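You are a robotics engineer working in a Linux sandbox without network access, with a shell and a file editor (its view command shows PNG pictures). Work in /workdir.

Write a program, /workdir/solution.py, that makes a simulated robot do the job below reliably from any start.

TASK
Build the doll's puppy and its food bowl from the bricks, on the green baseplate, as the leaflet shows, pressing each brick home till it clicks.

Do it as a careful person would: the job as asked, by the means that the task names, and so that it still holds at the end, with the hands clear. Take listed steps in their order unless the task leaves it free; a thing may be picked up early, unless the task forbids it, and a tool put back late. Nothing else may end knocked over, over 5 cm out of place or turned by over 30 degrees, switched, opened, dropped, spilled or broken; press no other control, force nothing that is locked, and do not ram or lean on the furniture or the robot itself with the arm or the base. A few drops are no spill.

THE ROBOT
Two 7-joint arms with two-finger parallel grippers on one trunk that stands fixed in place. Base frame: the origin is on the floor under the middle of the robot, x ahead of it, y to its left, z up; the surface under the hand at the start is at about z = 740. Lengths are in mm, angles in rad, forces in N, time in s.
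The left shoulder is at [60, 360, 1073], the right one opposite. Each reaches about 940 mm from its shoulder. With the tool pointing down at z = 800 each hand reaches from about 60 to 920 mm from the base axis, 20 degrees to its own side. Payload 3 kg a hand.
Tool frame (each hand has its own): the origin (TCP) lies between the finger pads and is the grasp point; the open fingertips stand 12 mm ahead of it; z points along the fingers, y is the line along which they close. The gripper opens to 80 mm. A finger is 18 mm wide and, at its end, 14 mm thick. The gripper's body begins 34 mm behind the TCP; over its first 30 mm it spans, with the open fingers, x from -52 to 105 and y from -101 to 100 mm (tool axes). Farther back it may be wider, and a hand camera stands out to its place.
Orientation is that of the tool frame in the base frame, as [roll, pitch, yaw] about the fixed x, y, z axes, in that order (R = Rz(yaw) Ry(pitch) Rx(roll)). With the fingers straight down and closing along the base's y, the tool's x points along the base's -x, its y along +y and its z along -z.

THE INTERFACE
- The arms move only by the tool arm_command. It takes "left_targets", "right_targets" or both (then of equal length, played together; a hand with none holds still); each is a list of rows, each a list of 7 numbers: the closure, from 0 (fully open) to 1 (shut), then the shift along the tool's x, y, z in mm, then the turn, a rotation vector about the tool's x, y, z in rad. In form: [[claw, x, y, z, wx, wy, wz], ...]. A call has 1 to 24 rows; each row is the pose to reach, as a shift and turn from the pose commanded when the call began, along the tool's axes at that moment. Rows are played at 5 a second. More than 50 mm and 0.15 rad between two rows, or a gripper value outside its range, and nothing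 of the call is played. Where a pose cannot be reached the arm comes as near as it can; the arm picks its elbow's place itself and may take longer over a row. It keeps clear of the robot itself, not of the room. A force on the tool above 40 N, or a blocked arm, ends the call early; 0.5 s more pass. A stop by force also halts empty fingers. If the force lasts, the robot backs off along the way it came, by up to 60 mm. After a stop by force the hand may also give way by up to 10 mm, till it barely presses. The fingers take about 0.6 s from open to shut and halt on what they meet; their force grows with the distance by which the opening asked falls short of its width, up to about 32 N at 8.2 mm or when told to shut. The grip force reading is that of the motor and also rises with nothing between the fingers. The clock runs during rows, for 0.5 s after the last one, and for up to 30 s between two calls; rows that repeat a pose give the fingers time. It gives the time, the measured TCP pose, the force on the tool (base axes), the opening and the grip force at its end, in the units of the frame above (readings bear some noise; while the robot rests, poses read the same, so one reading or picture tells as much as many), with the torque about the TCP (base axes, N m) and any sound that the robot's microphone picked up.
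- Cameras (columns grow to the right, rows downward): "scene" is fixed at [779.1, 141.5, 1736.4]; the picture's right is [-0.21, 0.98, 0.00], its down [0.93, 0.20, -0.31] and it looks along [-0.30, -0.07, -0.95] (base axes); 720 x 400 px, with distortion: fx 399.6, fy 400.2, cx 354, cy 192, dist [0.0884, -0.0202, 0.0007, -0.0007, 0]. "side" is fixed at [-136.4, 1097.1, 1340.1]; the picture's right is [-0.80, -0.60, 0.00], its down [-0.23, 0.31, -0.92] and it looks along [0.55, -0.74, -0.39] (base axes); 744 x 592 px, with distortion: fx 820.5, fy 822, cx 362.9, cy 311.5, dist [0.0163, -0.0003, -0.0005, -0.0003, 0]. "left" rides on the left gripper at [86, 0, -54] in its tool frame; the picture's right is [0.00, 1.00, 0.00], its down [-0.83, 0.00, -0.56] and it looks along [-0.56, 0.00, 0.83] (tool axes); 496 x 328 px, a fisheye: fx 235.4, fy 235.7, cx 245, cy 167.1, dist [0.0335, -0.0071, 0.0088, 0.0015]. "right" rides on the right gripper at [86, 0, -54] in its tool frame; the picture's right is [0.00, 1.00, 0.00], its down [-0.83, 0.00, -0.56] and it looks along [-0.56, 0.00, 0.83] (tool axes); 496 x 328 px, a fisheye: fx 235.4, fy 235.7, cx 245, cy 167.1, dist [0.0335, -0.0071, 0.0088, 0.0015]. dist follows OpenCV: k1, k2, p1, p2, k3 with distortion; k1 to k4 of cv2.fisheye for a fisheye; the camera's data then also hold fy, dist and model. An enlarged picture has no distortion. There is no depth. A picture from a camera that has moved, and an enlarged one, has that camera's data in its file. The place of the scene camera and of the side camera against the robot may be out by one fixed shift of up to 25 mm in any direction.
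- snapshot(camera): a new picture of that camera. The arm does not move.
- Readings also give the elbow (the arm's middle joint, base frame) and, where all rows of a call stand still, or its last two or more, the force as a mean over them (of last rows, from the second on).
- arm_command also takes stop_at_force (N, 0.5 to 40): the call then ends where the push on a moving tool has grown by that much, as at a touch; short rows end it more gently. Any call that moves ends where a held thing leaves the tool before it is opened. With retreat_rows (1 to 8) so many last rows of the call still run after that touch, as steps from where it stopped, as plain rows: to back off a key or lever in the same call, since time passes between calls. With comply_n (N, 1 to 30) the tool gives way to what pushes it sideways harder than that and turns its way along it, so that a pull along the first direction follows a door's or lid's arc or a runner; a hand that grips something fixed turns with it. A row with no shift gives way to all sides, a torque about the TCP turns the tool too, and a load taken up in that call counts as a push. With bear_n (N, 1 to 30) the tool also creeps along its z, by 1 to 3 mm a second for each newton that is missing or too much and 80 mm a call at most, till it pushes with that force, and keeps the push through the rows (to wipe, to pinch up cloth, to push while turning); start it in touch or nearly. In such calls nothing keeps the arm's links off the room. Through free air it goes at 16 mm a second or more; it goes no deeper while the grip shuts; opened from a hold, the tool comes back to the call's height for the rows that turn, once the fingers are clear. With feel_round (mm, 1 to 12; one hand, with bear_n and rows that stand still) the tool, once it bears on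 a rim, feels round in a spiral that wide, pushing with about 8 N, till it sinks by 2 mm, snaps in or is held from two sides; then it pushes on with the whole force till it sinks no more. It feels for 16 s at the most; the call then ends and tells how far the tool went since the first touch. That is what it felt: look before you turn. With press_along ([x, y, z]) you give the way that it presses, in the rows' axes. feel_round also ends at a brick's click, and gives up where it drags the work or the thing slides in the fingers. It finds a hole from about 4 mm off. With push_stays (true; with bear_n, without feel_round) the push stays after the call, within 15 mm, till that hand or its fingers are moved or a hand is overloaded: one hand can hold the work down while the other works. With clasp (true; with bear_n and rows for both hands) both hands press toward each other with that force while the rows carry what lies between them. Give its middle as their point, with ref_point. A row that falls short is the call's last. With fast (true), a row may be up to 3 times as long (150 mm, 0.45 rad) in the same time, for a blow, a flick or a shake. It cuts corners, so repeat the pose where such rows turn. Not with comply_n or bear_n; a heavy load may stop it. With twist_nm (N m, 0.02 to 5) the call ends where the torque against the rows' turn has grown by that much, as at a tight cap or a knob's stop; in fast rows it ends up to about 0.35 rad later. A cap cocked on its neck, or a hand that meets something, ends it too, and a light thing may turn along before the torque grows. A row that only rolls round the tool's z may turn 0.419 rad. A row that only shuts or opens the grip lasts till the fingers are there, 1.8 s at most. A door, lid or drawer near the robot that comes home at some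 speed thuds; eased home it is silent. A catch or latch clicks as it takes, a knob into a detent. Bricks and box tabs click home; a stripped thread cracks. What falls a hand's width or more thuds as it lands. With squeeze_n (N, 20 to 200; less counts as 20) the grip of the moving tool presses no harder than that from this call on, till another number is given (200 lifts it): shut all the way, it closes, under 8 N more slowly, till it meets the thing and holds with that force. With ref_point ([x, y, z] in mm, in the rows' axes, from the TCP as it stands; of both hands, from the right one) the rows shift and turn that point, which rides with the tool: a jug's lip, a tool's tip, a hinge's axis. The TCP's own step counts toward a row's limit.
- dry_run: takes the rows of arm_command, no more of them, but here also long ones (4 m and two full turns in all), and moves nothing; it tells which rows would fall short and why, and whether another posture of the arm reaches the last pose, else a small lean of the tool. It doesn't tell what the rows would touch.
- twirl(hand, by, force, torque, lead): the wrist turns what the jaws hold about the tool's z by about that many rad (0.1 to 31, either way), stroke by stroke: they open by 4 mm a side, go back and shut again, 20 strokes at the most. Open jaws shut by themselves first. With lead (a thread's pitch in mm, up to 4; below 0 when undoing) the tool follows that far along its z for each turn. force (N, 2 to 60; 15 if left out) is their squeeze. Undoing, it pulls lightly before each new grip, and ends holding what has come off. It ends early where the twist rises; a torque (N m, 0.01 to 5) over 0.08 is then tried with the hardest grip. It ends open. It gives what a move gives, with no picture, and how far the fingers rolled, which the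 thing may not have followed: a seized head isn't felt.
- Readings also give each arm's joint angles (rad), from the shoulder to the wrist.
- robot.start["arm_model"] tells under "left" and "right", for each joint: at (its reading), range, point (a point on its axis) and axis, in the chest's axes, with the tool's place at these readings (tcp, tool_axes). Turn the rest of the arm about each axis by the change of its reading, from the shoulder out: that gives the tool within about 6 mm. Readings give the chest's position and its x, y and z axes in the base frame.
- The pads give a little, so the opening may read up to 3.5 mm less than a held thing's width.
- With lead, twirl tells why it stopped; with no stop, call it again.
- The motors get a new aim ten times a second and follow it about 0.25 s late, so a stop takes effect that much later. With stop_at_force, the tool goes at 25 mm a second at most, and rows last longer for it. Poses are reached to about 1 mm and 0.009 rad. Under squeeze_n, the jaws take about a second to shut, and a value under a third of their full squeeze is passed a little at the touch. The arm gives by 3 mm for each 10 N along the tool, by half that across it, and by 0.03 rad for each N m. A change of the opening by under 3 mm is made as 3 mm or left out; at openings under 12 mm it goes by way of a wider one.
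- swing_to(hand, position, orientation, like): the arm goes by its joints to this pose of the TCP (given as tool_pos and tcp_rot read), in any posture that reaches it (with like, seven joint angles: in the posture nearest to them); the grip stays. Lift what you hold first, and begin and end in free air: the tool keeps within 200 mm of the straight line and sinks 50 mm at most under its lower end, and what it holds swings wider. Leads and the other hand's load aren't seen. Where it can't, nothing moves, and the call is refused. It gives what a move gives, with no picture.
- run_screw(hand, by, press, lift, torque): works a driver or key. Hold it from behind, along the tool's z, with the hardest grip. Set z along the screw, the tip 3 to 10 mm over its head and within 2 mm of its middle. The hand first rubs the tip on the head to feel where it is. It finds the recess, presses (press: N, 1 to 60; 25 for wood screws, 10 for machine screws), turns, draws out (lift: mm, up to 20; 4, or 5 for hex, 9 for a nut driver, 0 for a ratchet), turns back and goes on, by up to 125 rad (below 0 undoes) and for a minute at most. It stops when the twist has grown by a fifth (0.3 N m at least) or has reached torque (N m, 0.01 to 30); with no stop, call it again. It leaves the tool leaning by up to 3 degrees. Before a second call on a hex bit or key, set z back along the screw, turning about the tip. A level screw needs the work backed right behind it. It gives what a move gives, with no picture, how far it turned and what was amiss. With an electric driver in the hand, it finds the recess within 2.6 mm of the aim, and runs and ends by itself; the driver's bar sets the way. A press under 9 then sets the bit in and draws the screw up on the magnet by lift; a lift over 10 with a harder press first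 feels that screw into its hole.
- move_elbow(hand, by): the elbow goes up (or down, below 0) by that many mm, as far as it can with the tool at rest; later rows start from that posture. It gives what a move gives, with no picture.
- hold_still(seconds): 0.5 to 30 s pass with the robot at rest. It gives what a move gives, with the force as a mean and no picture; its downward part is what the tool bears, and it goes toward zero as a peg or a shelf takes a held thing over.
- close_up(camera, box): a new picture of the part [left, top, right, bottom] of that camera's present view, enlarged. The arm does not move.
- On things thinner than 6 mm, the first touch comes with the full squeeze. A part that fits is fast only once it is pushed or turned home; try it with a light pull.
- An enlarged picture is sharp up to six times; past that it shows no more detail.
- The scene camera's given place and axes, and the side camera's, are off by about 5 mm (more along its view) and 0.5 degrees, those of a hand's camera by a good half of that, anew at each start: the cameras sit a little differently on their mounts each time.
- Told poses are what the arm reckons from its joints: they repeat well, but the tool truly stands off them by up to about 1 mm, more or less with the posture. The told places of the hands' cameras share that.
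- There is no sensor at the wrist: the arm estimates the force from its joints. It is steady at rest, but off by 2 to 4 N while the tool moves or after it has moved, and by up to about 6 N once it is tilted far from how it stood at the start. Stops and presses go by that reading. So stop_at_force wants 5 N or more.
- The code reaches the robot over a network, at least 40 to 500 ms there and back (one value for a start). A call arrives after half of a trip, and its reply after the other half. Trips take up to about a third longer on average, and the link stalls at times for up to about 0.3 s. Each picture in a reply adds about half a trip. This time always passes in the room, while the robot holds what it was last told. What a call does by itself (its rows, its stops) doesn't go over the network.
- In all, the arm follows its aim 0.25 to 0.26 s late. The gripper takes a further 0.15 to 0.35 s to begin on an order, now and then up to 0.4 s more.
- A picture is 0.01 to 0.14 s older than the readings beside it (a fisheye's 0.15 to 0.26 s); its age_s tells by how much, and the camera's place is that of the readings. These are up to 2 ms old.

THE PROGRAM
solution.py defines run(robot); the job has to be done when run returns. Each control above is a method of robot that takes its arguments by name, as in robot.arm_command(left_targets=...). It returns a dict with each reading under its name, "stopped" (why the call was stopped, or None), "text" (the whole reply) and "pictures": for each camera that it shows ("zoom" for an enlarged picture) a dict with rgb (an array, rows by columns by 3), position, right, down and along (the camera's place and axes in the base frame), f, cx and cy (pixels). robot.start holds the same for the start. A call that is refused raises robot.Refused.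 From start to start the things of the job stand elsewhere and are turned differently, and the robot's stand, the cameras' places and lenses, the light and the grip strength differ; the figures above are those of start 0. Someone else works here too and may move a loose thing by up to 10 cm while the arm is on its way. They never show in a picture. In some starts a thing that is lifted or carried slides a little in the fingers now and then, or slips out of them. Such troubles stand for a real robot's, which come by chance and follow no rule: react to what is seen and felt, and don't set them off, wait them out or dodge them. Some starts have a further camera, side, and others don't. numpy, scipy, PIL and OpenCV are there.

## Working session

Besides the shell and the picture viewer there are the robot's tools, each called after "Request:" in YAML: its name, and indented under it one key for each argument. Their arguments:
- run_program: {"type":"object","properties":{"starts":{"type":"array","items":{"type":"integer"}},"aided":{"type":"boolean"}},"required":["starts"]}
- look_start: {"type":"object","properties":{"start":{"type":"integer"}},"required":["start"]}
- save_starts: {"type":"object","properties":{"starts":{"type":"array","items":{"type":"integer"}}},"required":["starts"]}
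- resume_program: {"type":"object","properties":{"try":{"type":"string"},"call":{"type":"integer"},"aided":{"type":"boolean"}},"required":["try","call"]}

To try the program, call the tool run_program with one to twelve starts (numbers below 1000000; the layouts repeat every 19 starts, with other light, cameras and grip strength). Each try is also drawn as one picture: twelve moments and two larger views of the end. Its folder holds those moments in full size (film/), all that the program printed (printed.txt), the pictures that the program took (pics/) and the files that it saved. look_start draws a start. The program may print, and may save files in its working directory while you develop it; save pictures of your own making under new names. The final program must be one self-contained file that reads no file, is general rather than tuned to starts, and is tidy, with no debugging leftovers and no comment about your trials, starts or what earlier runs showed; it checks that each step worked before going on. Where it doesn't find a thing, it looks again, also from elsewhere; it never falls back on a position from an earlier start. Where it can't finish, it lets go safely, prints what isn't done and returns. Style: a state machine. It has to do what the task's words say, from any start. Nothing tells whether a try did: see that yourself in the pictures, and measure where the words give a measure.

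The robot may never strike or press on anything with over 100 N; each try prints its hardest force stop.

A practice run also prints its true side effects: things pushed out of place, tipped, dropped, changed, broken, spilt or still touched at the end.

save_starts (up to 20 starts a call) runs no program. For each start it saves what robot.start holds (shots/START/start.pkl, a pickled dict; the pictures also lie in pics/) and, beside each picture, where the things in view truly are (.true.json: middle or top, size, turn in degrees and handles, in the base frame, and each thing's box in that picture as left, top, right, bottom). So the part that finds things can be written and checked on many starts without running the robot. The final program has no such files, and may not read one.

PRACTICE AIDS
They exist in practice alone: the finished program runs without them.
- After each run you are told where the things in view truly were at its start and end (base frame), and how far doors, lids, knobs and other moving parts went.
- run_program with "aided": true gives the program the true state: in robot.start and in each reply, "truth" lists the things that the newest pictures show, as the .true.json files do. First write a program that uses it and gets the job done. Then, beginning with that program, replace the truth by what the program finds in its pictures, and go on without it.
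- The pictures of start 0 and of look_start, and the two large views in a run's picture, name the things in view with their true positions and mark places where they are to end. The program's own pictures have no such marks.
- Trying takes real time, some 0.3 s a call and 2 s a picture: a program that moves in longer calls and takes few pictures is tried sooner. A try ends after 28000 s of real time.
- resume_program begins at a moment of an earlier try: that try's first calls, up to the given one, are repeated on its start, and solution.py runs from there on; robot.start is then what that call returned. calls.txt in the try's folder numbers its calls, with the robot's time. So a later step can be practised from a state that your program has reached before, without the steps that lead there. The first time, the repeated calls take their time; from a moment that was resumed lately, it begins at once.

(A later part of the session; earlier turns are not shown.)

```bash
cd /workdir && cat src/a_model.py src/b_vision.py
```

```text
"""Builds the doll's puppy and its food bowl from bricks on the green baseplate.

The hand cameras find the pieces by colour and by fitting the edges of their
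known shapes.  Every piece is picked, lined up with its seat in one picture that
shows both, pressed until it clicks and then looked at again.  Lengths are in mm,
angles in rad, and a pose is a 4 x 4 matrix in the robot's base frame.
"""
from collections import Counter
from dataclasses import dataclass
from enum import Enum, auto
from itertools import islice, product

import cv2
import numpy as np
from scipy.spatial import cKDTree
from scipy.spatial.transform import Rotation

# ---------------------------------------------------------------- geometry

QUARTER = np.pi / 2
FINGERS_DOWN = np.diag([-1.0, 1.0, -1.0, 1.0])


def shift(x=0.0, y=0.0, z=0.0):
    pose = np.eye(4)
    pose[:3, 3] = x, y, z
    return pose


def turn(x=0.0, y=0.0, z=0.0):
    pose = np.eye(4)
    pose[:3, :3] = cv2.Rodrigues(np.array([x, y, z], float))[0]
    return pose


def level(x, y, z, yaw):
    return shift(x, y, z) @ turn(z=yaw)


def inverse(pose):
    back = np.eye(4)
    back[:3, :3] = pose[:3, :3].T
    back[:3, 3] = -pose[:3, :3].T @ pose[:3, 3]
    return back


def apply(pose, points):
    return np.asarray(points, float) @ pose[:3, :3].T + pose[:3, 3]


def offset(start, end):
    """Shift and rotation vector from one pose to another, in the first one's axes."""
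    step = inverse(start) @ end
    return np.r_[step[:3, 3], Rotation.from_matrix(step[:3, :3]).as_rotvec()]


def moved(pose, step):
    return pose @ shift(*step[:3]) @ turn(*step[3:])


def raised(pose, height):
    return shift(z=height) @ pose


def heading(pose):
    """The turn about the vertical of a piece, or of a tool that points down."""
    return np.arctan2(-pose[0, 1], pose[1, 1])


def levelled(pose, z):
    return level(*pose[:2, 3], z, heading(pose))


def wrap(angle, period=2 * np.pi):
    return (angle + period / 2) % period - period / 2


def apart(a, b):
    """Horizontal distance between two poses."""
    return float(np.hypot(*(a[:2, 3] - b[:2, 3])))


def block(x, y, z):
    """The bounding planes (normal, distance) of a box with the given ranges."""
    return np.array([[-1, 0, 0, -x[0]], [1, 0, 0, x[1]], [0, -1, 0, -y[0]],
                     [0, 1, 0, y[1]], [0, 0, -1, -z[0]], [0, 0, 1, z[1]]], float)


@dataclass
class Edges:
    """Edge samples of a rigid body, in its own frame."""
    points: np.ndarray
    directions: np.ndarray
    on_stud: np.ndarray

    @classmethod
    def along(cls, lines, spacing):
        points, directions = [], []
        for a, b in np.asarray(lines, float):
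            length = np.linalg.norm(b - a)
            count = max(2, int(length / spacing))
            points.append(a + np.outer((np.arange(count) + 0.7) / (count + 0.4), b - a))
            directions.append(np.tile((b - a) / length, (count, 1)))
        return cls(np.vstack(points), np.vstack(directions), np.zeros(sum(map(len, points)), bool))

    @classmethod
    def round_studs(cls, centres, z):
        angle = np.arange(12) * np.pi / 6 + 0.13
        ring = np.c_[np.cos(angle), np.sin(angle), 0 * angle]
        points = np.reshape([ring * radius + [x, y, z] for x, y in centres
                             for radius in (STUD_RADIUS, BORE_RADIUS)], (-1, 3))
        directions = np.tile(ring[:, [1, 0, 2]] * [-1, 1, 0], (2 * len(centres), 1))
        return cls(points, directions, np.ones(len(points), bool))

    @classmethod
    def joined(cls, parts):
        return cls(*(np.concatenate([getattr(part, name) for part in parts])
                     for name in ("points", "directions", "on_stud")))

    def __len__(self):
        return len(self.points)

    def __getitem__(self, pick):
        return Edges(self.points[pick], self.directions[pick], self.on_stud[pick])

    def placed(self, pose):
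        return Edges(apply(pose, self.points), self.directions @ pose[:3, :3].T, self.on_stud)


# ---------------------------------------------------------------- the bricks and the leaflet's plan

PITCH, BRICK, PLATE = 16.0, 19.2, 6.4
STUD_HEIGHT, STUD_RADIUS, BORE_RADIUS = 4.3, 4.7, 2.9
PLAY, SLOPE_LIP = 0.1, 3.2
TABLE = 740.0


class Shape:
    """A piece's body, studs and edges; the origin is the middle of its underside."""

    def __init__(self, long, wide, height, form="studded"):
        self.half = np.array([long, wide]) * PITCH / 2 - PLAY
        self.height, self.area = height, long * wide * PITCH ** 2
        self.period = 2 * np.pi if form == "sloped" else QUARTER if long == wide else np.pi
        a, b = self.half
        grid = (np.array(list(product(range(long), range(wide)))) - [(long - 1) / 2, (wide - 1) / 2]) * PITCH
        count = wide * {"studded": long, "sloped": 1, "smooth": 0}[form]
        self.studs = grid[:count]
        self.top = height + (STUD_HEIGHT if count else 0.0)
        self.planes = block((-a, a), (-b, b), (0, height))
        profile = [(-a, 0), (a, 0), (a, height), (-a, height)]
        if form == "sloped":
            profile[2:3] = [(a, SLOPE_LIP), (0, height)]
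            normal = np.array([height - SLOPE_LIP, 0, a]) / np.hypot(height - SLOPE_LIP, a)
            self.planes = np.vstack([self.planes, np.r_[normal, normal[2] * height]])
        lines = [((x, -b, z), (x, b, z)) for x, z in profile]
        lines += [((x, y, z), (x2, y, z2)) for y in (-b, b)
                  for (x, z), (x2, z2) in zip(profile, profile[1:] + profile[:1])]
        rims = Edges.round_studs(self.studs, self.top)
        self.edges = Edges.joined([Edges.along(lines, 1.5), rims])
        self.absent_studs = Edges.round_studs(grid[count:], height + STUD_HEIGHT)
        self.hull = np.vstack([np.reshape(lines, (-1, 3)), rims.points])
        self.surface = np.vstack([Edges.along(lines, 4.0).points, np.reshape(lines, (-1, 3)),
                                  rims.points[::3], [(0, 0, height)]])


@dataclass(frozen=True, eq=False)
class Kind:
    name: str
    colour: str
    shape: Shape


SQUARE_BRICK, SQUARE_PLATE = Shape(2, 2, BRICK), Shape(2, 2, PLATE)
SQUARE_TILE = Shape(2, 2, PLATE, "smooth")
BASEPLATE = Kind("green baseplate", "green", Shape(10, 6, PLATE))
WHITE_2X2 = Kind("white 2x2 brick", "white", SQUARE_BRICK)
WHITE_2X3 = Kind("white 2x3 brick", "white", Shape(3, 2, BRICK))
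WHITE_2X6 = Kind("white 2x6 plate", "white", Shape(6, 2, PLATE))
ORANGE_2X2 = Kind("orange 2x2 brick", "orange", SQUARE_BRICK)
ORANGE_2X4 = Kind("orange 2x4 brick", "orange", Shape(4, 2, BRICK))
ORANGE_PLATE = Kind("orange 2x4 plate", "orange", Shape(4, 2, PLATE))
ORANGE_SLOPE = Kind("orange sloped brick", "orange", Shape(2, 2, BRICK, "sloped"))
BLUE_2X2 = Kind("blue 2x2 brick", "blue", SQUARE_BRICK)
YELLOW_TILE = Kind("yellow 2x2 tile", "yellow", SQUARE_TILE)
BROWN_TILE = Kind("brown 2x2 tile", "brown", SQUARE_TILE)
BROWN_1X2 = Kind("brown 1x2 brick", "brown", Shape(2, 1, BRICK))
BLACK_TILE = Kind("black 1x2 tile", "black", Shape(2, 1, PLATE, "smooth"))
RED_PLATE = Kind("red 2x2 plate", "red", SQUARE_PLATE)
PINK_PLATE = Kind("pink 2x2 plate", "pink", SQUARE_PLATE)


@dataclass(frozen=True, eq=False)
class Seat:
    """Where a piece belongs on the baseplate; its height is counted in plates."""
    step: int
    kind: Kind
    x: float
    y: float
    plates: int
    crosswise: bool = False

    @property
    def pose(self):
        return level(self.x, self.y, self.plates * PLATE, QUARTER * self.crosswise)


# The puppy looks along the baseplate's +x, with the bowl at its right.
PLAN = [
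    Seat(2, WHITE_2X2, -48, 0, 1), Seat(2, WHITE_2X2, 16, 0, 1),
    Seat(3, ORANGE_2X2, -48, 0, 4), Seat(3, ORANGE_2X2, 16, 0, 4),
    Seat(4, BLUE_2X2, 64, -32, 1), Seat(4, YELLOW_TILE, 64, -32, 4),
    Seat(5, WHITE_2X6, -16, 0, 7),
    Seat(6, ORANGE_2X4, -32, 0, 8), Seat(6, WHITE_2X2, 16, 0, 8),
    Seat(7, BROWN_TILE, -16, 0, 11), Seat(7, RED_PLATE, 16, 0, 11),
    Seat(7, ORANGE_SLOPE, -48, 0, 11),
    Seat(8, WHITE_2X3, 24, 0, 12),
    Seat(9, BLACK_TILE, 40, 0, 15, True), Seat(9, ORANGE_PLATE, 16, 0, 15, True),
    Seat(10, ORANGE_2X2, 16, 0, 16), Seat(10, BROWN_1X2, 16, 24, 16),
    Seat(10, BROWN_1X2, 16, -24, 16),
    Seat(11, ORANGE_PLATE, 16, 0, 19, True), Seat(11, PINK_PLATE, 16, 0, 20),
]
KINDS = list(dict.fromkeys(seat.kind for seat in PLAN))


@dataclass(eq=False)
class Piece:
    kind: Kind
    pose: np.ndarray
    score: float = 1.0

    @property
    def body(self):
        return self.kind.shape, self.pose

    def like_poses(self):
        """All poses in which the piece looks the same."""
        return [self.pose @ turn(z=angle) for angle in np.arange(0, 6, self.kind.shape.period)]

    def pose_like(self, other):
        return min(self.like_poses(), key=lambda pose: abs(wrap(heading(pose) - heading(other))))


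# ---------------------------------------------------------------- the gripper, in its tool frame

TIP = 12.0
WIDEST = 80.0
# Boxes, each given by its x, y and z ranges; a finger's y counts from its pad.
FINGER = [((-9.4, 9.4), (0, 14.5), (-7, TIP)), ((-10, 10), (8, 21), (-13, -4)),
          ((-10.5, 10.5), (12, 26.5), (-35, -13))]
PALM = ((-22, 22), (-101, 101), (-66, -34))
HOUSING = [((-30, 30), (-101, 101), (-112, -66)), ((-55, 0), (-15, 15), (-112, -45)),
           ((0, 106), (-18, 18), (-112, -50)), ((-48, 48), (-92, 48), (-170, -110)),
           ((-75, 75), (-75, 75), (-260, -150))]


def finger_blocks(opening):
    near = [(x, (opening / 2 + y[0], opening / 2 + y[1]), z) for x, y, z in FINGER]
    return near + [(x, (-y[1], -y[0]), z) for x, y, z in near]


def pad_edges(opening):
    """The edges of the black finger pads that a hand's camera sees."""
    lines = np.array([[(8.6, 9.5, 9.0), (9.6, 9.0, -6.7)], [(8.6, 3.0, 9.0), (8.6, 12.0, 9.0)],
                      [(9.6, 3.0, -6.7), (9.6, 9.0, -6.7)], [(-7.5, 2.0, -6.7), (-7.5, 7.9, -6.7)],
                      [(9.6, 7.9, -6.7), (-7.5, 7.9, -6.7)]]) + [0, opening / 2, 0]
    return Edges.along([*lines, *(lines * [1, -1, 1])], 0.6)


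# ---------------------------------------------------------------- fitting edges in pictures

BINS = 12


class View:
    """A picture without distortion, with its camera's pose (x right, y down, z ahead)."""

    def __init__(self, rgb, pose, focal, centre):
        self.rgb, self.pose, self.focal, self.centre = rgb, pose, focal, np.asarray(centre, float)
        self.eye = pose[:3, 3]
        self.matrix = np.array([[focal, 0, centre[0]], [0, focal, centre[1]], [0, 0, 1.0]])
        self._slopes, self._votes = {}, {}

    def project(self, points):
        local = apply(inverse(self.pose), points)
        return self.centre + self.focal * local[..., :2] / np.maximum(local[..., 2:], 1.0)

    def on_plane(self, pixels, z):
        pixels = np.asarray(pixels, float)
        rays = np.concatenate([(pixels - self.centre) / self.focal, np.ones_like(pixels[..., :1])], -1)
        rays = rays @ self.pose[:3, :3].T
        return self.eye + rays * (z - self.eye[2]) / rays[..., 2:]

    def contains(self, pixels, margin=3):
        size = np.array(self.rgb.shape[1::-1])
        return np.all((pixels >= margin) & (pixels < size - margin), axis=-1)

    def crop(self, rows, columns):
        return View(self.rgb[rows, columns], self.pose, self.focal,
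                    self.centre - [columns.start, rows.start])

    def scale(self, point):
        """Pixels per mm at a point."""
        return self.focal / ((point - self.eye) @ self.pose[:3, 2])

    def slopes(self, blur):
        """The colour gradients and the strength that sets an edge apart from the grain."""
        if blur not in self._slopes:
            tone = np.log(cv2.GaussianBlur(self.rgb.astype(np.float32), (0, 0), blur) + 24.0)
            across = cv2.Sobel(tone, cv2.CV_32F, 1, 0, scale=blur / 8)
            down = cv2.Sobel(tone, cv2.CV_32F, 0, 1, scale=blur / 8)
            grain = np.median(np.sqrt((across[::3, ::3] ** 2 + down[::3, ::3] ** 2).sum(-1)))
            self._slopes[blur] = across, down, 0.012 + 1.5 * float(grain)
        return self._slopes[blur]

    def votes(self, blur):
        """For each edge direction, how much each pixel looks like such an edge (0 to 1)."""
        if blur not in self._votes:
            across, down, grain = self.slopes(blur)
            xx, xy, yy = ((a * b).sum(-1) for a, b in ((across, across), (across, down), (down, down)))
            maps = []
            for angle in np.arange(BINS) * np.pi / BINS:
                c, s = np.float32(np.cos(angle)), np.float32(np.sin(angle))
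                normal = np.maximum(c * c * xx + 2 * c * s * xy + s * s * yy, 0)
                maps.append(normal / (normal + 4 * np.maximum(xx + yy - normal, 0) + grain ** 2))
            self._votes[blur] = np.stack(maps)
        return self._votes[blur]


def shaded_by_solid(planes, eye, points):
    """Which points a convex solid hides from the eye."""
    start = planes[:, :3] @ eye - planes[:, 3] + 0.08
    rate = (points - eye) @ planes[:, :3].T
    cross = -start / np.where(np.abs(rate) < 1e-9, 1e-9, rate)
    enter = np.where(rate < 0, cross, 0).max(1)
    leave = np.where(rate >= 0, cross, 1).min(1)
    return enter < np.minimum(leave, 1)


def shaded_by_piece(shape, pose, eye, points):
    back = inverse(pose)
    eye, points = apply(back, eye), apply(back, points)
    hidden = shaded_by_solid(shape.planes, eye, points)
    if len(shape.studs) and eye[2] > shape.top:
        low, high = shape.studs.min(0), shape.studs.max(0)
        for z in np.linspace(shape.height, shape.top, 3):
            below = points[:, 2] < min(z + 0.01, shape.top - 0.1)
            part = (z - eye[2]) / np.minimum(points[:, 2:] - eye[2], -1e-6)
            at = eye[:2] + part * (points[:, :2] - eye[:2])
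            stud = np.clip(low + np.round((at - low) / PITCH) * PITCH, low, high)
            hidden |= below & (np.linalg.norm(at - stud, axis=1) < STUD_RADIUS + 0.3)
    return hidden


def in_picture(view, edges, pose):
    """The edges' pixels, their unit normals, and the pixels' derivatives by the body's six motions."""
    to_camera = inverse(view.pose) @ pose
    local = apply(to_camera, edges.points)
    depth = np.maximum(local[:, 2], 1.0)
    flat = local[:, :2] / depth[:, None]
    axes = to_camera[:3, :3]
    by_shift = (axes[:2] - flat[:, :, None] * axes[2]) * (view.focal / depth)[:, None, None]
    by_turn = np.cross(edges.points[:, None, :], by_shift)
    along = np.einsum("nij,nj->ni", by_shift, edges.directions)
    normals = along[:, ::-1] * [1, -1] / (np.linalg.norm(along, axis=1, keepdims=True) + 1e-9)
    return view.centre + view.focal * flat, normals, np.concatenate([by_shift, by_turn], 2)


def visible_edges(view, parts, pose, others=(), gripper=None):
    """The edges that a view shows of a body made of parts: (shape, pose in the body).

    Other pieces (shape, pose) and the gripper (pose, opening) may hide some of them.
    """
    edges = Edges.joined([shape.edges.placed(at) for shape, at in parts])
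    edges = edges[view.contains(view.project(apply(pose, edges.points)))]
    for shape, at in [(shape, pose @ at) for shape, at in parts] + list(others):
        edges = edges[~shaded_by_piece(shape, at, view.eye, apply(pose, edges.points))]
    if gripper is not None:
        back = inverse(gripper[0])
        for ranges in finger_blocks(gripper[1]) + [PALM]:
            planes = block(*ranges) + [0, 0, 0, 0.5]
            edges = edges[~shaded_by_solid(planes, apply(back, view.eye),
                                           apply(back @ pose, edges.points))]
    return edges


def edge_votes(view, pixels, normals, blur):
    """The picture's support for edges at the given pixels; any leading axes are kept."""
    votes = view.votes(blur)
    bins = np.round(np.arctan2(normals[:, 1], normals[:, 0]) * BINS / np.pi).astype(int) % BINS
    column = np.clip(np.rint(pixels[..., 0]).astype(np.int32), 0, votes.shape[2] - 1)
    row = np.clip(np.rint(pixels[..., 1]).astype(np.int32), 0, votes.shape[1] - 1)
    return votes[bins, row, column]


def blur_for(pixels):
    return min((1.0, 1.5, 2.2, 3.2, 4.5), key=lambda blur: abs(blur - pixels))


def search_pose(view, edges, pose, reach, spacing=0.7, most=260):
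    """The best supported pose on a grid; reach gives the range of each of the six motions."""
    edges = edges[np.unique(np.linspace(0, len(edges) - 1, most).astype(int))]
    scale = view.scale(apply(pose, edges.points.mean(0)))
    lever = np.sqrt((edges.points ** 2).sum(1).mean())
    steps = np.r_[[spacing] * 3, [1.3 * spacing / lever] * 3]
    axes = [np.arange(-np.ceil(r / s), np.ceil(r / s) + 1) * s for r, s in zip(reach, steps)]
    shifts = np.stack(np.meshgrid(*axes[:3]), -1).reshape(-1, 3)
    best, best_score = pose, -np.inf
    for angles in np.stack(np.meshgrid(*axes[3:]), -1).reshape(-1, 3):
        turned = pose @ turn(*angles)
        _, normals, _ = in_picture(view, edges, turned)
        points = apply(turned, edges.points) + (shifts @ pose[:3, :3].T)[:, None]
        score = edge_votes(view, view.project(points), normals, blur_for(0.45 * spacing * scale)).mean(1)
        if score.max() > best_score:
            best, best_score = pose @ shift(*shifts[score.argmax()]) @ turn(*angles), score.max()
    return best


def nearest_edges(view, pixels, normals, window, blur):
    """How far along its normal each sample lies from the picture's edge, and that edge's weight."""
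    across, down, grain = view.slopes(blur)
    reach = np.linspace(-window, window, 2 * int(np.ceil(window / 0.6)) + 1)
    at = (pixels[:, None] + reach[:, None] * normals[:, None]).astype(np.float32)
    gx, gy = (cv2.remap(image, at[..., 0], at[..., 1], cv2.INTER_LINEAR) for image in (across, down))
    nx, ny = normals[:, 0, None, None], normals[:, 1, None, None]
    strength = ((gx * nx + gy * ny) ** 2).sum(-1)
    quality = strength / (strength + 4 * ((gx * ny - gy * nx) ** 2).sum(-1) + grain ** 2)
    strength = np.sqrt(strength)
    peak = (strength[:, 1:-1] >= strength[:, :-2]) & (strength[:, 1:-1] > strength[:, 2:])
    merit = peak * (quality * strength ** 0.3 * np.exp(-(reach / window) ** 2))[:, 1:-1]
    rows, index = np.arange(len(pixels)), merit.argmax(1) + 1
    before, top, after = (strength[rows, index + k] for k in (-1, 0, 1))
    between = np.clip(0.5 * (after - before) / (2 * top - before - after + 1e-9), -0.5, 0.5)
    return reach[index] + between * (reach[1] - reach[0]), quality[rows, index] * peak.any(1)


def refine_pose(sightings, pose, prior, spread, window=1.0):
    """Least-squares pose from (view, edges) pairs, held to a prior pose by the given spread."""
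    stiffness = np.diag(1.0 / np.square(spread))
    for width in window * np.array([1.0, 1.0, 0.7, 0.7, 0.5, 0.5]):
        matrix, pull = stiffness.copy(), stiffness @ offset(pose, prior)
        for view, edges in (sighting for sighting in sightings if len(sighting[1])):
            scale = view.scale(apply(pose, edges.points.mean(0)))
            pixels, normals, motion = in_picture(view, edges, pose)
            reach = max(width * scale, 1.8)
            error, weight = nearest_edges(view, pixels, normals, reach, blur_for(0.15 * scale))
            rows = np.einsum("ni,nij->nj", normals, motion)
            weight = weight / (1 + (error / (0.4 * reach)) ** 2) / (0.6 * scale) ** 2
            matrix += rows.T @ (rows * weight[:, None])
            pull += rows.T @ (error * weight)
        pose = moved(pose, np.linalg.solve(matrix, pull))
    return pose


def support(view, edges, pose):
    """How well the picture bears out the edges at this pose, from 0 to 1."""
    if len(edges) < 8:
        return 0.0
    scale = view.scale(apply(pose, edges.points.mean(0)))
    pixels, normals, _ = in_picture(view, edges, pose)
    near = max(0.3 * scale, 1.1)
    error, weight = nearest_edges(view, pixels, normals, 2 * near, blur_for(0.15 * scale))
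    return float(np.mean(weight * np.exp(-0.5 * (error / near) ** 2)))


def balanced_support(view, edges, pose):
    """Support in which studs and outer edges count alike, as studs also match one row off."""
    groups = [group for group in (edges[edges.on_stud], edges[~edges.on_stud]) if len(group) >= 8]
    return float(np.prod([support(view, group, pose) for group in groups]) ** (1 / len(groups))) if groups else 0.0
```

```bash
cd /workdir && cat src/c_finding.py src/d_arm.py
```

```text
# ---------------------------------------------------------------- finding things on the table


def plan_view(views, low, high, grain=0.5):
    """Pictures taken from one place, joined into one that looks straight down on the table.

    It spans the rectangle from low to high (x, y) at the given mm per pixel, with the
    base's y to the right and its x downward.  What no picture shows stays black.
    """
    eye = views[0].eye
    pose = np.array([[0, 1, 0, eye[0]], [1, 0, 0, eye[1]], [0, 0, -1, eye[2]], [0, 0, 0, 1.0]])
    rows, columns = ((np.asarray(high) - low) / grain).astype(int)
    plan = View(None, pose, (eye[2] - TABLE) / grain, (eye[:2] - low)[::-1] / grain)
    total, weight = np.zeros((rows, columns, 3), np.float32), np.zeros((rows, columns), np.float32)
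    for view in views:
        mapping = plan.matrix @ pose[:3, :3].T @ view.pose[:3, :3] @ np.linalg.inv(view.matrix)
        inside = np.zeros(view.rgb.shape[:2], np.uint8)
        inside[2:-2, 2:-2] = view.rgb[2:-2, 2:-2].any(-1)
        share = np.minimum(cv2.distanceTransform(inside, cv2.DIST_C, 3), 20)
        share = cv2.warpPerspective(share, mapping, (columns, rows))
        shrink = 0.4 * grain * view.focal / (eye[2] - TABLE)
        source = cv2.GaussianBlur(view.rgb, (0, 0), shrink) if shrink > 0.6 else view.rgb
        total += cv2.warpPerspective(source, mapping, (columns, rows)) * share[..., None]
        weight += share
    plan.rgb = (total / np.maximum(weight, 1e-6)[..., None]).astype(np.uint8)
    return plan


# Each colour as it looks beside wood of the first colour, with its range from shade to full light.
PALETTE = [("wood", (170, 135, 100), 0.5, 1.5), ("wood", (112, 80, 56), 0.65, 1.2),
           ("white", (176, 158, 154), 0.5, 1.6), ("orange", (178, 63, 7), 0.6, 1.45),
           ("yellow", (190, 113, 4), 0.55, 1.45), ("brown", (86, 37, 17), 0.4, 1.4),
           ("red", (125, 9, 8), 0.35, 1.6), ("pink", (195, 80, 112), 0.5, 1.4),
           ("blue", (14, 34, 105), 0.35, 1.7), ("green", (14, 70, 22), 0.4, 1.8),
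           ("black", (29, 21, 23), 0.3, 1.8)]
COLOURS = [*dict.fromkeys(entry[0] for entry in PALETTE), "unseen"]
WOOD, UNSEEN = COLOURS.index("wood"), COLOURS.index("unseen")
FAMILIES = [("white",), ("orange",), ("yellow",), ("brown", "black"), ("red",), ("pink",), ("blue",)]
FAINT = 0.25
LEAFLET_HEIGHT, LEAFLET_LEAN = 310.0, np.radians(28)
LOW_CLUTTER, TALL_CLUTTER = 30.0, 70.0


def colour_table():
    """The nearest palette colour for every RGB value, in steps of four."""
    samples = [(COLOURS.index(name), np.array(rgb) * light) for name, rgb, dim, bright in PALETTE
               for light in np.geomspace(dim, bright, 14)]
    tree = cKDTree(np.log(np.array([rgb for _, rgb in samples]) + 30.0))
    cube = np.moveaxis(np.mgrid[2:320:4, 2:320:4, 2:320:4], 0, -1)
    return np.array([index for index, _ in samples], np.uint8)[tree.query(np.log(cube + 30.0))[1]]


COLOUR_TABLE = colour_table()


def wood_colour(rgb):
    """The table's colour in a picture that shows a good deal of it."""
    pixels = cv2.blur(rgb, (5, 5))[::4, ::4].reshape(-1, 3).astype(float)
    pixels = pixels[(pixels.min(1) > 20) & (pixels.max(1) < 250)]
    tint = np.log(pixels[:, [0, 2]] / pixels[:, 1:2])
    middle = np.array([0.28, -0.33])
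    for radius in (0.17, 0.13, 0.1, 0.1):
        near = np.linalg.norm(tint - middle, axis=1) < radius
        if near.sum() < 50:
            return np.array(PALETTE[0][1], float)
        middle = np.median(tint[near], axis=0)
    return np.median(pixels[near], axis=0)


def colour_labels(rgb):
    balanced = cv2.GaussianBlur(rgb, (0, 0), 1.0) * (PALETTE[0][1] / wood_colour(rgb))
    steps = np.minimum(balanced / 4, len(COLOUR_TABLE) - 1).astype(int)
    labels = cv2.medianBlur(COLOUR_TABLE[steps[..., 0], steps[..., 1], steps[..., 2]], 5)
    labels[cv2.dilate(np.uint8(~rgb.any(-1)), disc(2)) > 0] = UNSEEN
    return labels


def disc(radius):
    return cv2.getStructuringElement(cv2.MORPH_ELLIPSE, (2 * int(round(radius)) + 1,) * 2)


def outline(view, shape, pose):
    return cv2.convexHull(np.rint(view.project(apply(pose, shape.hull))).astype(np.int32))[:, 0]


def silhouettes(view, bodies):
    mask = np.zeros(view.rgb.shape[:2], np.uint8)
    for shape, pose in bodies:
        cv2.fillConvexPoly(mask, outline(view, shape, pose), 1)
    return mask


def match_outline(plan, blob, shape):
    """The upright poses in which a shape's outline covers a blob best."""
    rows, columns = np.nonzero(blob)
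    spot = plan.on_plane([columns.mean(), rows.mean()], TABLE + shape.height / 2)
    pad = int(np.linalg.norm(shape.half) * plan.scale(spot)) + 25
    gain = np.float32(blob[rows.min():rows.max() + 1, columns.min():columns.max() + 1]) - 0.5
    gain = cv2.copyMakeBorder(gain, pad, pad, pad, pad, cv2.BORDER_CONSTANT, value=-0.5)[::2, ::2]
    corner = np.array([columns.min(), rows.min()]) - pad
    poses, scores = [], []
    for yaw in np.arange(0, shape.period, np.pi / 24):
        pose = level(*spot[:2], TABLE, yaw)
        polygon = outline(plan, shape, pose)
        origin = polygon.min(0)
        stamp = np.zeros((np.ptp(polygon, axis=0) // 2 + 1)[::-1], np.float32)
        cv2.fillConvexPoly(stamp, (polygon - origin) // 2, 1.0)
        _, score, _, at = cv2.minMaxLoc(cv2.matchTemplate(gain, stamp, cv2.TM_CCORR))
        slide = plan.on_plane([corner + 2 * np.array(at), origin], TABLE + shape.height / 2)
        poses.append(shift(*(slide[0] - slide[1])) @ pose)
        scores.append(score)
    scores = np.array(scores)
    peaks = np.flatnonzero((scores >= np.roll(scores, 1)) & (scores > np.roll(scores, -1)))
    return [poses[i] for i in sorted(peaks, key=lambda i: -scores[i])[:4] if scores[i] > 0.75 * scores.max()]


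def fit_standing(view, parts, pose, reach, others=(), gripper=None):
    """The pose and the score of a body that stands on the table near a given pose."""
    spacing = max(0.7, reach / 8)
    edges = visible_edges(view, parts, pose, others, gripper)
    if len(edges) < 20:
        return pose, 0.0
    pose = search_pose(view, edges, pose, [reach, reach, 0, 0, 0, 0.1], spacing)
    edges = visible_edges(view, parts, pose, others, gripper)
    pose = refine_pose([(view, edges)], pose, pose, [3, 3, 0.5, 1e-5, 1e-5, 0.2], 1.5 * spacing)
    return pose, balanced_support(view, edges, pose)


def fit_piece(view, kind, pose, reach, others=(), gripper=None):
    pose, score = fit_standing(view, [(kind.shape, np.eye(4))], pose, reach, others, gripper)
    return Piece(kind, levelled(pose, TABLE), score * (1 - support(view, kind.shape.absent_studs, pose)))


def find_baseplate(plan, labels, parts):
    """The pose and the score of the baseplate, with what is built on it, in a plan view."""
    scale = plan.scale([0, 0, TABLE])
    green = cv2.morphologyEx(np.uint8(labels == COLOURS.index("green")), cv2.MORPH_OPEN, disc(3 * scale))
    bridged = cv2.dilate(green, np.ones((int(45 * scale),) * 2, np.uint8))
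    count, blobs = cv2.connectedComponents(bridged)
    fits = [(None, 0.0)]
    for blob in ((blobs == index) & green for index in range(1, count)):
        if 0.35 < blob.sum() / (BASEPLATE.shape.area * scale ** 2) < 1.5:
            filled = cv2.fillConvexPoly(np.zeros_like(green), cv2.convexHull(cv2.findNonZero(blob)), 1)
            for pose, flip in product(match_outline(plan, filled, BASEPLATE.shape), (0, np.pi)):
                if plan.contains(outline(plan, BASEPLATE.shape, pose), -4 * scale).all():
                    fits.append(fit_standing(plan, parts, pose @ turn(z=flip), 6.0))
    return max(fits, key=lambda fit: fit[1])


def find_pieces(plan, labels):
    """The pieces that stand on the wood in a plan view."""
    scale = plan.scale([0, 0, TABLE])
    found = []
    for family in FAMILIES:
        kinds = [kind for kind in KINDS if kind.colour in family]
        areas = [kind.shape.area * scale ** 2 for kind in kinds]
        mask = np.uint8(np.isin(labels, [COLOURS.index(colour) for colour in family]))
        mask = cv2.morphologyEx(mask, cv2.MORPH_CLOSE, disc(1.5 * scale))
        for _ in range(3):
            mask = cv2.morphologyEx(mask, cv2.MORPH_OPEN, disc(3 * scale))
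            _, blobs, stats, _ = cv2.connectedComponentsWithStats(mask)
            mask[:] = 0
            for index, (left, top, width, height, area) in enumerate(stats[1:], 1):
                if not 0.5 * min(areas) < area < 4 * max(areas):
                    continue
                margin = int(30 * scale)
                window = (slice(max(top - margin, 0), top + height + margin),
                          slice(max(left - margin, 0), left + width + margin))
                view, blob = plan.crop(*window), np.uint8(blobs[window] == index)
                pieces = explain_blob(view, labels[window], blob, kinds)
                best = max(pieces, key=lambda piece: piece.score, default=None)
                if best is not None and best.score > FAINT:
                    found.append(best)
                    mask[window] |= blob > cv2.dilate(silhouettes(view, [best.body]), disc(2 * scale))
    return found


def explain_blob(plan, labels, blob, kinds):
    """The pieces that may account for a blob of colour, scored by edges, colour and extent."""
    scale = plan.scale([0, 0, TABLE])
    for kind in kinds:
        if blob.sum() < 0.5 * kind.shape.area * scale ** 2:
            continue
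        for pose in match_outline(plan, blob, kind.shape):
            piece = fit_piece(plan, kind, pose, 3.0)
            if not plan.contains(outline(plan, *piece.body)).all():
                continue
            inside = silhouettes(plan, [piece.body])
            rim = cv2.dilate(inside, disc(5 * scale)) > cv2.dilate(inside, disc(1.5 * scale))
            if np.mean(labels[rim] == WOOD) < 0.35 or np.mean(labels[rim] == UNSEEN) > 0.1:
                continue
            own_colour = np.mean(labels[inside > 0] == COLOURS.index(kind.colour))
            piece.score *= (0.3 + 0.45 * blob[inside > 0].mean() + 0.25 * own_colour) * (1 - blob[rim].mean())
            yield piece


def columns_over(points, height):
    """Points that fill the space from the table up to a height over the given places."""
    return np.vstack([points + [0, 0, up] for up in np.linspace(0, height, int(height / 10) + 1)])


def find_leaflets(plan, labels, behind):
    """Points on the large white boards that stand on the table beyond a given x and lean back."""
    scale = plan.scale([0, 0, TABLE])
    white = cv2.morphologyEx(np.uint8(labels == COLOURS.index("white")), cv2.MORPH_OPEN, disc(1.5 * scale))
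    _, blobs, stats, _ = cv2.connectedComponentsWithStats(white)
    points, covered = [np.empty((0, 3))], np.zeros_like(white)
    for index in 1 + np.flatnonzero(stats[1:, cv2.CC_STAT_AREA] > 5000 * scale ** 2):
        hull = cv2.convexHull(cv2.findNonZero(np.uint8(blobs == index)))
        cv2.fillConvexPoly(covered, hull, 1)
        corners = plan.on_plane(cv2.approxPolyDP(hull, 3 * scale, True)[:, 0], TABLE)
        for a, b in zip(corners, np.roll(corners, 1, axis=0)):
            back = np.array([b[1] - a[1], a[0] - b[0], 0]) / np.linalg.norm(b - a)
            back *= np.sign(back @ (corners.mean(0) - a))
            front = np.rint(plan.project(np.linspace(a, b, 9) - 6 * back)).astype(int)
            on_wood = plan.contains(front).sum() > 4 and np.mean(
                [labels[row, column] == WOOD for column, row in front[plan.contains(front)]]) > 0.5
            if back[0] > 0.8 and np.linalg.norm(b - a) > 40 and max(a[0], b[0]) > behind and on_wood:
                foot = np.linspace(a, b, int(np.linalg.norm(b - a) / 10) + 2)
                rise = back * np.sin(LEAFLET_LEAN) + [0, 0, np.cos(LEAFLET_LEAN)]
                points += [foot + rise * length for length in np.arange(0, LEAFLET_HEIGHT, 10.0)]
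    return np.vstack(points), covered


def find_clutter(plan, labels, explained):
    """Points that bound whatever else stands on the table; brightly coloured things count as tall."""
    scale = plan.scale([0, 0, TABLE])
    free = cv2.dilate(explained, disc(9 * scale)) == 0
    stride = int(7 * scale)
    points = []
    for names, height, width in ((("brown", "black"), LOW_CLUTTER, 1.5),
                                 (("yellow", "pink", "red", "orange", "green", "blue"), TALL_CLUTTER, 4)):
        mask = np.uint8(np.isin(labels, [COLOURS.index(name) for name in names]) & free)
        mask = cv2.morphologyEx(mask, cv2.MORPH_OPEN, disc(width * scale))
        _, blobs, stats, _ = cv2.connectedComponentsWithStats(mask)
        mask &= stats[blobs, cv2.CC_STAT_AREA] > 100 * scale ** 2
        rims = cv2.findContours(mask, cv2.RETR_EXTERNAL, cv2.CHAIN_APPROX_NONE)[0]
        pixels = np.vstack([np.empty((0, 2))] + [rim[::stride, 0] for rim in rims])
        points.append(columns_over(plan.on_plane(pixels, TABLE), height))
    return np.vstack(points)


# ---------------------------------------------------------------- the arms

WRIST_BEHIND, WRIST_ASIDE, ARM_LENGTH = 207.0, 88.0, 719.0
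ROLL_MIDDLE, ROLL_SPAN = 0.785, 2.865
ROWS_PER_CALL, ROW_SHIFT, ROW_TURN = 22, 42.0, 0.13


class Trouble(Exception):
    """A step did not work out."""


def camera_pose(picture):
    left, _, right = np.linalg.svd(np.stack([picture["right"], picture["down"], picture["along"]], 1))
    pose = shift(*picture["position"])
    pose[:3, :3] = left @ right
    return pose


class Hand:
    """One arm with its gripper and its camera."""

    def __init__(self, robot, side):
        self.robot, self.side = robot, side
        self.sign = 1 if side == "left" else -1
        self.shoulder = np.array([60.0, 360.0 * self.sign, 1073.0])
        self.rest = shift(380, 500 * self.sign, 1060) @ FINGERS_DOWN
        self.opening = WIDEST
        self.note(robot.start)
        self.lens = robot.start["pictures"][side]
        self.mount = inverse(self.pose) @ camera_pose(self.lens)

    def note(self, reply):
        self.pose = shift(*reply[self.side + "_tool_pos"])
        self.pose[:3, :3] = Rotation.from_euler("xyz", reply[self.side + "_tcp_rot"]).as_matrix()
        self.width = reply[self.side + "_width"]

    def azimuth(self, point):
        return np.arctan2(point[1] - self.shoulder[1], point[0] - self.shoulder[0])

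    def roll(self, pose):
        """How far the last joint stands from the middle of its range in a pose."""
        x, y, _ = apply(inverse(pose), self.shoulder)
        return wrap(np.arctan2(y, x) + self.sign * ROLL_MIDDLE)

    def slack(self, pose):
        """How far a pose lies inside the arm's reach, in mm."""
        x, y, z = apply(inverse(pose), self.shoulder)
        stretch = np.hypot(np.hypot(x, y) - WRIST_ASIDE, z + WRIST_BEHIND)
        return min(ARM_LENGTH - stretch, stretch - 220, 200 * (ROLL_SPAN - 0.15 - abs(self.roll(pose))))

    def line(self, start, end, stride=ROW_SHIFT):
        """Poses on a straight line, turning the way that keeps the last joint in its range."""
        a, b = start[:3, 3], end[:3, 3]
        swing = self.azimuth(b) - self.azimuth(a)
        spin = self.roll(end) - self.roll(start)
        spin += wrap(heading(end) - heading(start) - swing - spin)
        tilt = offset(turn(z=swing + spin) @ start, end)[3:]
        count = np.linalg.norm(b - a) / stride
        count = int(max(count, (abs(spin) + 1.5 * abs(swing) + np.linalg.norm(tilt)) / ROW_TURN)) + 1
        poses = []
        for part in np.arange(1, count + 1) / count:
            point = a + part * (b - a)
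            pose = turn(z=self.azimuth(point) - self.azimuth(a) + part * spin) @ start @ turn(*(part * tilt))
            pose[:3, 3] = point
            poses.append(pose)
        return poses

    def route(self, *stops, stride=ROW_SHIFT):
        """Poses through the given stops, with a short rest at each."""
        poses = []
        for start, end in zip((self.pose, *stops), stops):
            poses += self.line(start, end, stride) + [end]
        return poses

    def rows(self, start, poses):
        return [[1 - self.opening / WIDEST, *map(float, offset(start, pose))] for pose in poses]

    def command(self, rows, **options):
        reply = self.robot.arm_command(**{self.side + "_targets": rows}, **options)
        self.note(reply)
        return reply

    def follow(self, poses, **options):
        poses = [self.pose] + poses
        for first in range(0, len(poses) - 1, ROWS_PER_CALL):
            rows = self.rows(poses[first], poses[first + 1:first + 1 + ROWS_PER_CALL])
            stopped = self.command(rows, **options)["stopped"]
            if stopped:
                raise Trouble(f"the {self.side} hand was stopped ({stopped})")

    def move(self, *stops, stride=ROW_SHIFT, **options):
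        """Goes through the stops and makes sure of having got to the last one."""
        self.follow(self.route(*stops, stride=stride), **options)
        if self.misses(stops[-1]):
            self.follow(self.route(stops[-1]), stop_at_force=10)
        if self.misses(stops[-1]):
            raise Trouble(f"the {self.side} hand fell short")

    def misses(self, pose):
        return np.linalg.norm(offset(self.pose, pose) * [1, 1, 1, 100, 100, 100]) > 5

    def can_reach(self, *stops):
        poses = self.route(*stops)
        picked = [poses[int(i)] for i in np.unique(np.linspace(len(poses) - 1, 0, 12).round())]
        reply = self.robot.dry_run(**{self.side + "_targets": self.rows(self.pose, picked)})
        return "would fall short" not in reply["text"]

    def set_opening(self, opening):
        self.opening = float(np.clip(opening, 0, WIDEST))
        self.command(self.rows(self.pose, [self.pose]))

    def press(self, force, seconds):
        """Bears straight down with a force; tells whether a click was heard."""
        rows = self.rows(self.pose, [self.pose] * int(5 * seconds))
        reply = self.command(rows, bear_n=force, press_along=[float(v) for v in -self.pose[2, :3]])
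        return any("heard" in line and "click" in line for line in reply["text"].splitlines())

    @property
    def gripper(self):
        return self.pose, self.width

    def fisheye_pixels(self, points):
        x, y, z = apply(inverse(self.pose @ self.mount), points).T
        aside = np.hypot(x, y) + 1e-9
        angle = np.arctan2(aside, z)
        bent = angle * (1 + sum(k * angle ** (2 * n) for n, k in enumerate(self.lens["dist"], 1)))
        return np.c_[self.lens["cx"] + self.lens["f"] * bent * x / aside,
                     self.lens["cy"] + self.lens["fy"] * bent * y / aside]

    def photograph(self, points, margin=0.0):
        """An enlarged picture that shows the points and a margin (mm) round them."""
        pixels = self.fisheye_pixels(points)
        distance = np.linalg.norm(np.mean(points, axis=0) - (self.pose @ self.mount)[:3, 3])
        border = margin * self.lens["f"] / distance
        size = np.array(self.lens["rgb"].shape[1::-1])
        low = np.clip(pixels.min(0) - border, 0, size - 30)
        high = np.clip(pixels.max(0) + border, low + 30, size)
        picture = self.robot.close_up(camera=self.side, box=[*map(float, low), *map(float, high)])
        picture = picture["pictures"]["zoom"]
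        return View(picture["rgb"], self.pose @ self.mount, picture["f"], (picture["cx"], picture["cy"]))

    def photograph_table(self, low, high):
        """A plan view of a rectangle of the table, from as many pictures as it takes to be sharp."""
        cuts = [np.linspace(a, b, int(np.ceil((b - a) / 270)) + 1) for a, b in zip(low, high)]
        views = []
        for xs, ys in product(*(list(zip(cut, cut[1:])) for cut in cuts)):
            tile = list(product(np.linspace(*xs, 3), np.linspace(*ys, 3), [TABLE]))
            views.append(self.photograph(np.array(tile), 6.0))
        return plan_view(views, low, high)

    def calibrate(self):
        """Corrects the camera's place on the hand by how it sees the finger pads."""
        sightings = []
        for opening in (WIDEST, WIDEST / 2):
            self.set_opening(opening)
            edges = pad_edges(self.width)
            sightings.append((self.photograph(apply(self.pose, edges.points), 14.0), edges))
        seen = search_pose(*sightings[-1], self.pose, [10, 10, 10, 0, 0, 0], 1.0)
        for window in (1.5, 0.6):
            seen = refine_pose(sightings, seen, self.pose, [5, 5, 5, 0.006, 0.006, 0.006], window)
        if min(support(view, edges, seen) for view, edges in sightings) < 0.45:
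            return False
        self.mount = inverse(seen) @ self.pose @ self.mount
        return True
```

```bash
cd /workdir && cat src/e_planning.py
```

```text
# ---------------------------------------------------------------- what is where, and how to take it

LOOK_BACK = 38.0
RELEASE = 7.0
LEAST_ROOM = 1.2


def clearance(tool, opening, points, load=None):
    """The room left round the gripper (and a load: shape, pose in the tool) as it comes in along its z."""
    housing = np.array([PALM] + HOUSING, float) + [-4, 4]
    blocks = [finger_blocks(opening), housing]
    if load is not None:
        hull = apply(load[1], load[0].hull)
        blocks.append([np.c_[hull.min(0), hull.max(0)]])
    blocks = np.concatenate(blocks)
    lowest = tool[2, 3] + (blocks * tool[2, :3, None]).min(2).sum(1).min()
    if lowest < TABLE + LEAST_ROOM / 2:
        return lowest - TABLE - LEAST_ROOM
    local = apply(inverse(tool), points)
    local = local[(np.abs(local[:, :2]) < 140).all(1) & (local[:, 2] < blocks[:, 2, 1].max() + 30)]
    beside = np.maximum(blocks[:, None, :2, 0] - local[:, :2], local[:, :2] - blocks[:, None, :2, 1])
    gaps = np.maximum(beside.max(2), local[:, 2] - blocks[:, 2, 1:])
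    return float(gaps.min(initial=30.0))


def drawn_back(tool, distance=LOOK_BACK):
    return tool @ shift(z=-distance)


@dataclass(eq=False)
class Grip:
    """The tool's pose in a piece's frame, the width between the fingers, and how awkward that is."""
    hold: np.ndarray
    width: float
    cost: float


def grips_on(shape, offsets, leans):
    """Grips from every side, shifted along the fingers' width and leaning about the closing line."""
    tip_height = 6.5 if shape.height > PLATE else 1.7
    for quarter, along, lean in product(range(4), offsets, np.radians(leans)):
        length, width = 2 * np.roll(shape.half, quarter)
        if width < WIDEST - 12 and abs(along) <= length / 2 - 4:
            hold = (turn(z=quarter * QUARTER) @ shift(along, 0, tip_height) @ FINGERS_DOWN
                    @ turn(y=lean) @ shift(9.4 * np.sign(lean), 0, -TIP))
            yield Grip(hold, width, abs(along) + 200 * abs(lean) + abs(width - 32) / 4)


@dataclass(eq=False)
class Job:
    """One hand takes one piece, from the given one of its like poses, to a seat or to a spot on the table."""
    hand: Hand
    piece: Piece
    source: np.ndarray
    grip: Grip
    opening: float
    cost: float
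    seat: Seat = None
    spot: np.ndarray = None


class Table:
    """What is known of the things on the table."""

    def __init__(self, hands):
        self.hands = hands
        self.base = None
        self.built, self.loose, self.tried = [], [], []
        self.leaflets = self.clutter = np.empty((0, 3))
        self.known_top = np.empty((0, 2), np.float32)

    @property
    def open_seats(self):
        return [seat for seat in PLAN if seat not in self.built]

    def parts(self, seats=None):
        """The baseplate and the pieces on it as shapes with poses in the baseplate's frame."""
        seats = self.built if seats is None else seats
        return [(BASEPLATE.shape, np.eye(4))] + [(seat.kind.shape, seat.pose) for seat in seats]

    def bodies(self, seats=None):
        return [] if self.base is None else [(shape, self.base @ at) for shape, at in self.parts(seats)]

    def obstacles(self, without=None, seats=None):
        bodies = self.bodies(seats) + [piece.body for piece in self.loose if piece is not without]
        return np.vstack([self.leaflets, self.clutter] + [apply(at, shape.surface) for shape, at in bodies])

    def missing(self):
        """The kinds of which fewer pieces are known than the open seats call for."""
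        wanted = Counter(seat.kind for seat in self.open_seats)
        return list(wanted - Counter(piece.kind for piece in self.loose)) + [BASEPLATE] * (self.base is None)

    def take_stock(self, scans):
        """Brings the baseplate's pose and the loose pieces up to date from (plan view, labels) pairs."""
        pose, score = max((find_baseplate(*scan, self.parts()) for scan in scans), key=lambda fit: fit[1])
        if score > FAINT:
            self.base = levelled(pose, TABLE)
            if not self.built:
                self.base = min(Piece(BASEPLATE, self.base).like_poses(), key=self.remoteness)
        found = []
        for plan, labels in scans:
            covered = silhouettes(plan, self.bodies())
            found += find_pieces(plan, np.where(covered, UNSEEN, labels))
            self.loose = [piece for piece in self.loose if not plan.contains(outline(plan, *piece.body), 20).all()
                          or (covered & silhouettes(plan, [piece.body])).any()]
        candidates, self.loose = sorted(found, key=lambda piece: -piece.score) + self.loose, []
        for piece in candidates:
            if all(apart(piece.pose, other.pose) > 18 for other in self.loose):
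                self.loose.append(piece)

    def take_surroundings(self, scans):
        """Notes the leaflets, the clutter, and where there surely is table top."""
        bodies = self.bodies() + [piece.body for piece in self.loose]
        leaflets, clutter = [], []
        for plan, labels in scans:
            points, covered = find_leaflets(plan, labels, self.base[0, 3])
            leaflets.append(points)
            clutter.append(find_clutter(plan, labels, covered | silhouettes(plan, bodies)))
        self.leaflets, self.clutter = np.vstack(leaflets), np.vstack(clutter)
        sure = [self.base] + [piece.pose for piece in self.loose if piece.score > 1.5 * FAINT]
        self.known_top = np.vstack([self.known_top, np.float32(sure)[:, :2, 3]])

    def remoteness(self, base):
        """How far the arms have to stretch to build on a baseplate in this pose."""
        return sum(min(np.linalg.norm((base @ seat.pose)[:2, 3] - hand.shoulder[:2]) for hand in self.hands) ** 8
                   for seat in PLAN)

    def open_side(self, seat):
        """The direction (x, y in the seat's frame) away from the built pieces that stand against a seat."""
        away = np.zeros(2)
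        for other in self.built:
            corners = apply(inverse(seat.pose) @ other.pose, other.kind.shape.hull)
            low, high = corners.min(0), corners.max(0)
            gaps = np.maximum(low[:2], -high[:2]) - seat.kind.shape.half
            if high[2] > STUD_HEIGHT + 1 and gaps.max() < 1 and gaps.min() < -1:
                away[gaps.argmax()] -= np.sign(low[gaps.argmax()])
        return away

    def seat_grips(self, seat, hand, seats=None):
        """The grips with which a hand can set a piece on its seat, and what each costs there."""
        points = self.obstacles(seats=seats)
        points = points[np.linalg.norm(points[:, :2] - self.base[:2, 3], axis=1) < 260]
        options = []
        for grip in grips_on(seat.kind.shape, (0, -3.5, 3.5), (0, -10, 10, -20, 20)):
            tool = self.base @ seat.pose @ grip.hold
            slack = min(hand.slack(tool), hand.slack(raised(tool, 45)))
            cost = grip.cost + max(0, 40 - slack)
            if slack < 8 or (options and cost > min(cost for _, cost in options) + 40):
                continue
            if clearance(tool, grip.width + RELEASE, points) >= LEAST_ROOM:
                options.append((grip, cost))
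        return options

    def picks(self, hand, piece, grips, points):
        """The ways in which a hand can take a piece with the given (grip, cost) pairs."""
        points = points[np.linalg.norm(points[:, :2] - piece.pose[:2, 3], axis=1) < 320]
        for source, (grip, cost) in product(piece.like_poses(), grips):
            tool = source @ grip.hold
            slack = min(hand.slack(tool), hand.slack(drawn_back(tool)))
            if slack < 4:
                continue
            for spare in (15, 11, 8):
                room = clearance(tool, grip.width + spare, points)
                if room >= spare / 4:
                    cost += max(0, 40 - slack) + 3 * (15 - spare) + 3 * max(0, 10 - room)
                    cost += np.linalg.norm(tool[:3, 3] - hand.shoulder) / 20 + 2 * abs(hand.roll(tool))
                    cost += 200 * max(0, 0.45 - piece.score) + 150 * sum(
                        apart(tool, old) < 15 and abs(wrap(heading(tool) - heading(old))) < 0.3 for old in self.tried)
                    yield Job(hand, piece, source, grip, grip.width + spare, cost)
                    break

    def free_picks(self, piece, seats=None):
        """Any way at all of taking a piece; a leaning tool is tried only where an upright one fails."""
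        points = self.obstacles(piece, seats)
        for leans in ((0,), (-12, 12, -24, 24), (30, 35, 39, 42, 45)):
            grips = [(grip, grip.cost) for grip in grips_on(piece.kind.shape, (0, -11, 11, -27, 27), leans)]
            jobs = [job for hand in self.hands for job in self.picks(hand, piece, grips, points)]
            yield from sorted(jobs, key=lambda job: job.cost)

    def direct_jobs(self, seat):
        jobs = []
        for hand in self.hands:
            grips = self.seat_grips(seat, hand)
            for piece in self.loose:
                if piece.kind is seat.kind:
                    jobs += self.picks(hand, piece, grips, self.obstacles(piece))
        for job in jobs:
            job.seat = seat
            job.cost += apart(job.source, self.base) / 30
        return sorted(jobs, key=lambda job: job.cost)

    def spots(self, piece):
        """Free places on the known part of the table top, the handiest first."""
        top = cv2.convexHull(self.known_top)
        grid = np.array(list(product(*(np.arange(a, b, 20.0) for a, b in zip(top.min(0)[0], top.max(0)[0])))))
        grid = grid[[cv2.pointPolygonTest(top, tuple(point), False) > 0 for point in grid]]
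        points = self.obstacles(piece)
        room = cKDTree(points[:, :2]).query(grid)[0] - np.linalg.norm(piece.kind.shape.half)
        cost = np.linalg.norm(grid - [480, 0], axis=1) - 4 * np.minimum(room, 40)
        return [grid[i] for i in np.argsort(cost) if room[i] > 8]

    def set_downs(self, job):
        """Poses on the table in which a job's hand can leave its piece."""
        points = self.obstacles(job.piece)
        for (x, y), yaw in product(self.spots(job.piece)[:80], np.arange(8) * np.pi / 4):
            spot = level(x, y, TABLE, yaw)
            tool = spot @ job.grip.hold
            if job.hand.slack(tool) > 30 and clearance(tool, job.opening, points) > 8:
                yield spot

    def relay(self, piece):
        """A job that sets a piece down where it can be taken to its seat from."""
        seat = next((seat for seat in self.open_seats if seat.kind is piece.kind), None)
        if seat is None:
            return None
        later = self.built + self.open_seats[:self.open_seats.index(seat)]
        grips = {hand: self.seat_grips(seat, hand, later) for hand in self.hands}
        fair = 70 + min((cost for options in grips.values() for _, cost in options), default=0)
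        points = self.obstacles(piece, later)
        for job in islice(self.free_picks(piece), 8):
            for spot in self.set_downs(job):
                if any(onward.cost < fair for hand in self.hands
                       for onward in self.picks(hand, Piece(piece.kind, spot), grips[hand], points)):
                    job.spot = spot
                    return job
        return None

    def endangered(self, job):
        """A piece that can be taken now, but no longer once this job's piece is seated."""
        for piece in self.loose:
            if piece is not job.piece and apart(piece.pose, self.base) < 260:
                if not any(self.free_picks(piece, self.built + [job.seat])) and any(self.free_picks(piece)):
                    return piece
        return None

    def next_job(self):
        """The next piece to seat, or else a move that makes that possible."""
        seat = self.open_seats[0]
        jobs = self.direct_jobs(seat)
        if jobs:
            threatened = self.endangered(jobs[0])
            return (threatened and self.relay(threatened)) or jobs[0]
        wanted = [piece for piece in self.loose if piece.kind is seat.kind]
        neighbours = [piece for piece in self.loose if piece.kind is not seat.kind
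                      and any(apart(piece.pose, other.pose) < 90 for other in wanted)]
        return next(filter(None, map(self.relay, wanted + neighbours)), None)

    def way(self, hand, target, load=None):
        """The stops of the lowest way to a pose that passes everything with room to spare."""
        points = self.obstacles()
        start, opening = hand.pose, max(hand.width, hand.opening)
        for detour, rise in product((0, 120, 240), np.arange(0, 300, 25.0)):
            height = max(target[2, 3], TABLE + 62) + rise
            ends = [raised(start, max(0, height - start[2, 3])), raised(target, height - target[2, 3])]
            if detour:
                middle = hand.line(*ends)[len(hand.line(*ends)) // 2]
                ends.insert(1, shift(x=-detour) @ middle)
            poses = [pose for a, b in zip(ends, ends[1:]) for pose in hand.line(a, b, 25.0)]
            if all(hand.slack(pose) > 0 and clearance(pose, opening, points, load) > 12 for pose in poses):
                return [stop for stop, last in zip(ends + [target], [start] + ends) if not np.allclose(stop, last)] or [target]
        raise Trouble(f"there is no clear way for the {hand.side} hand")
```

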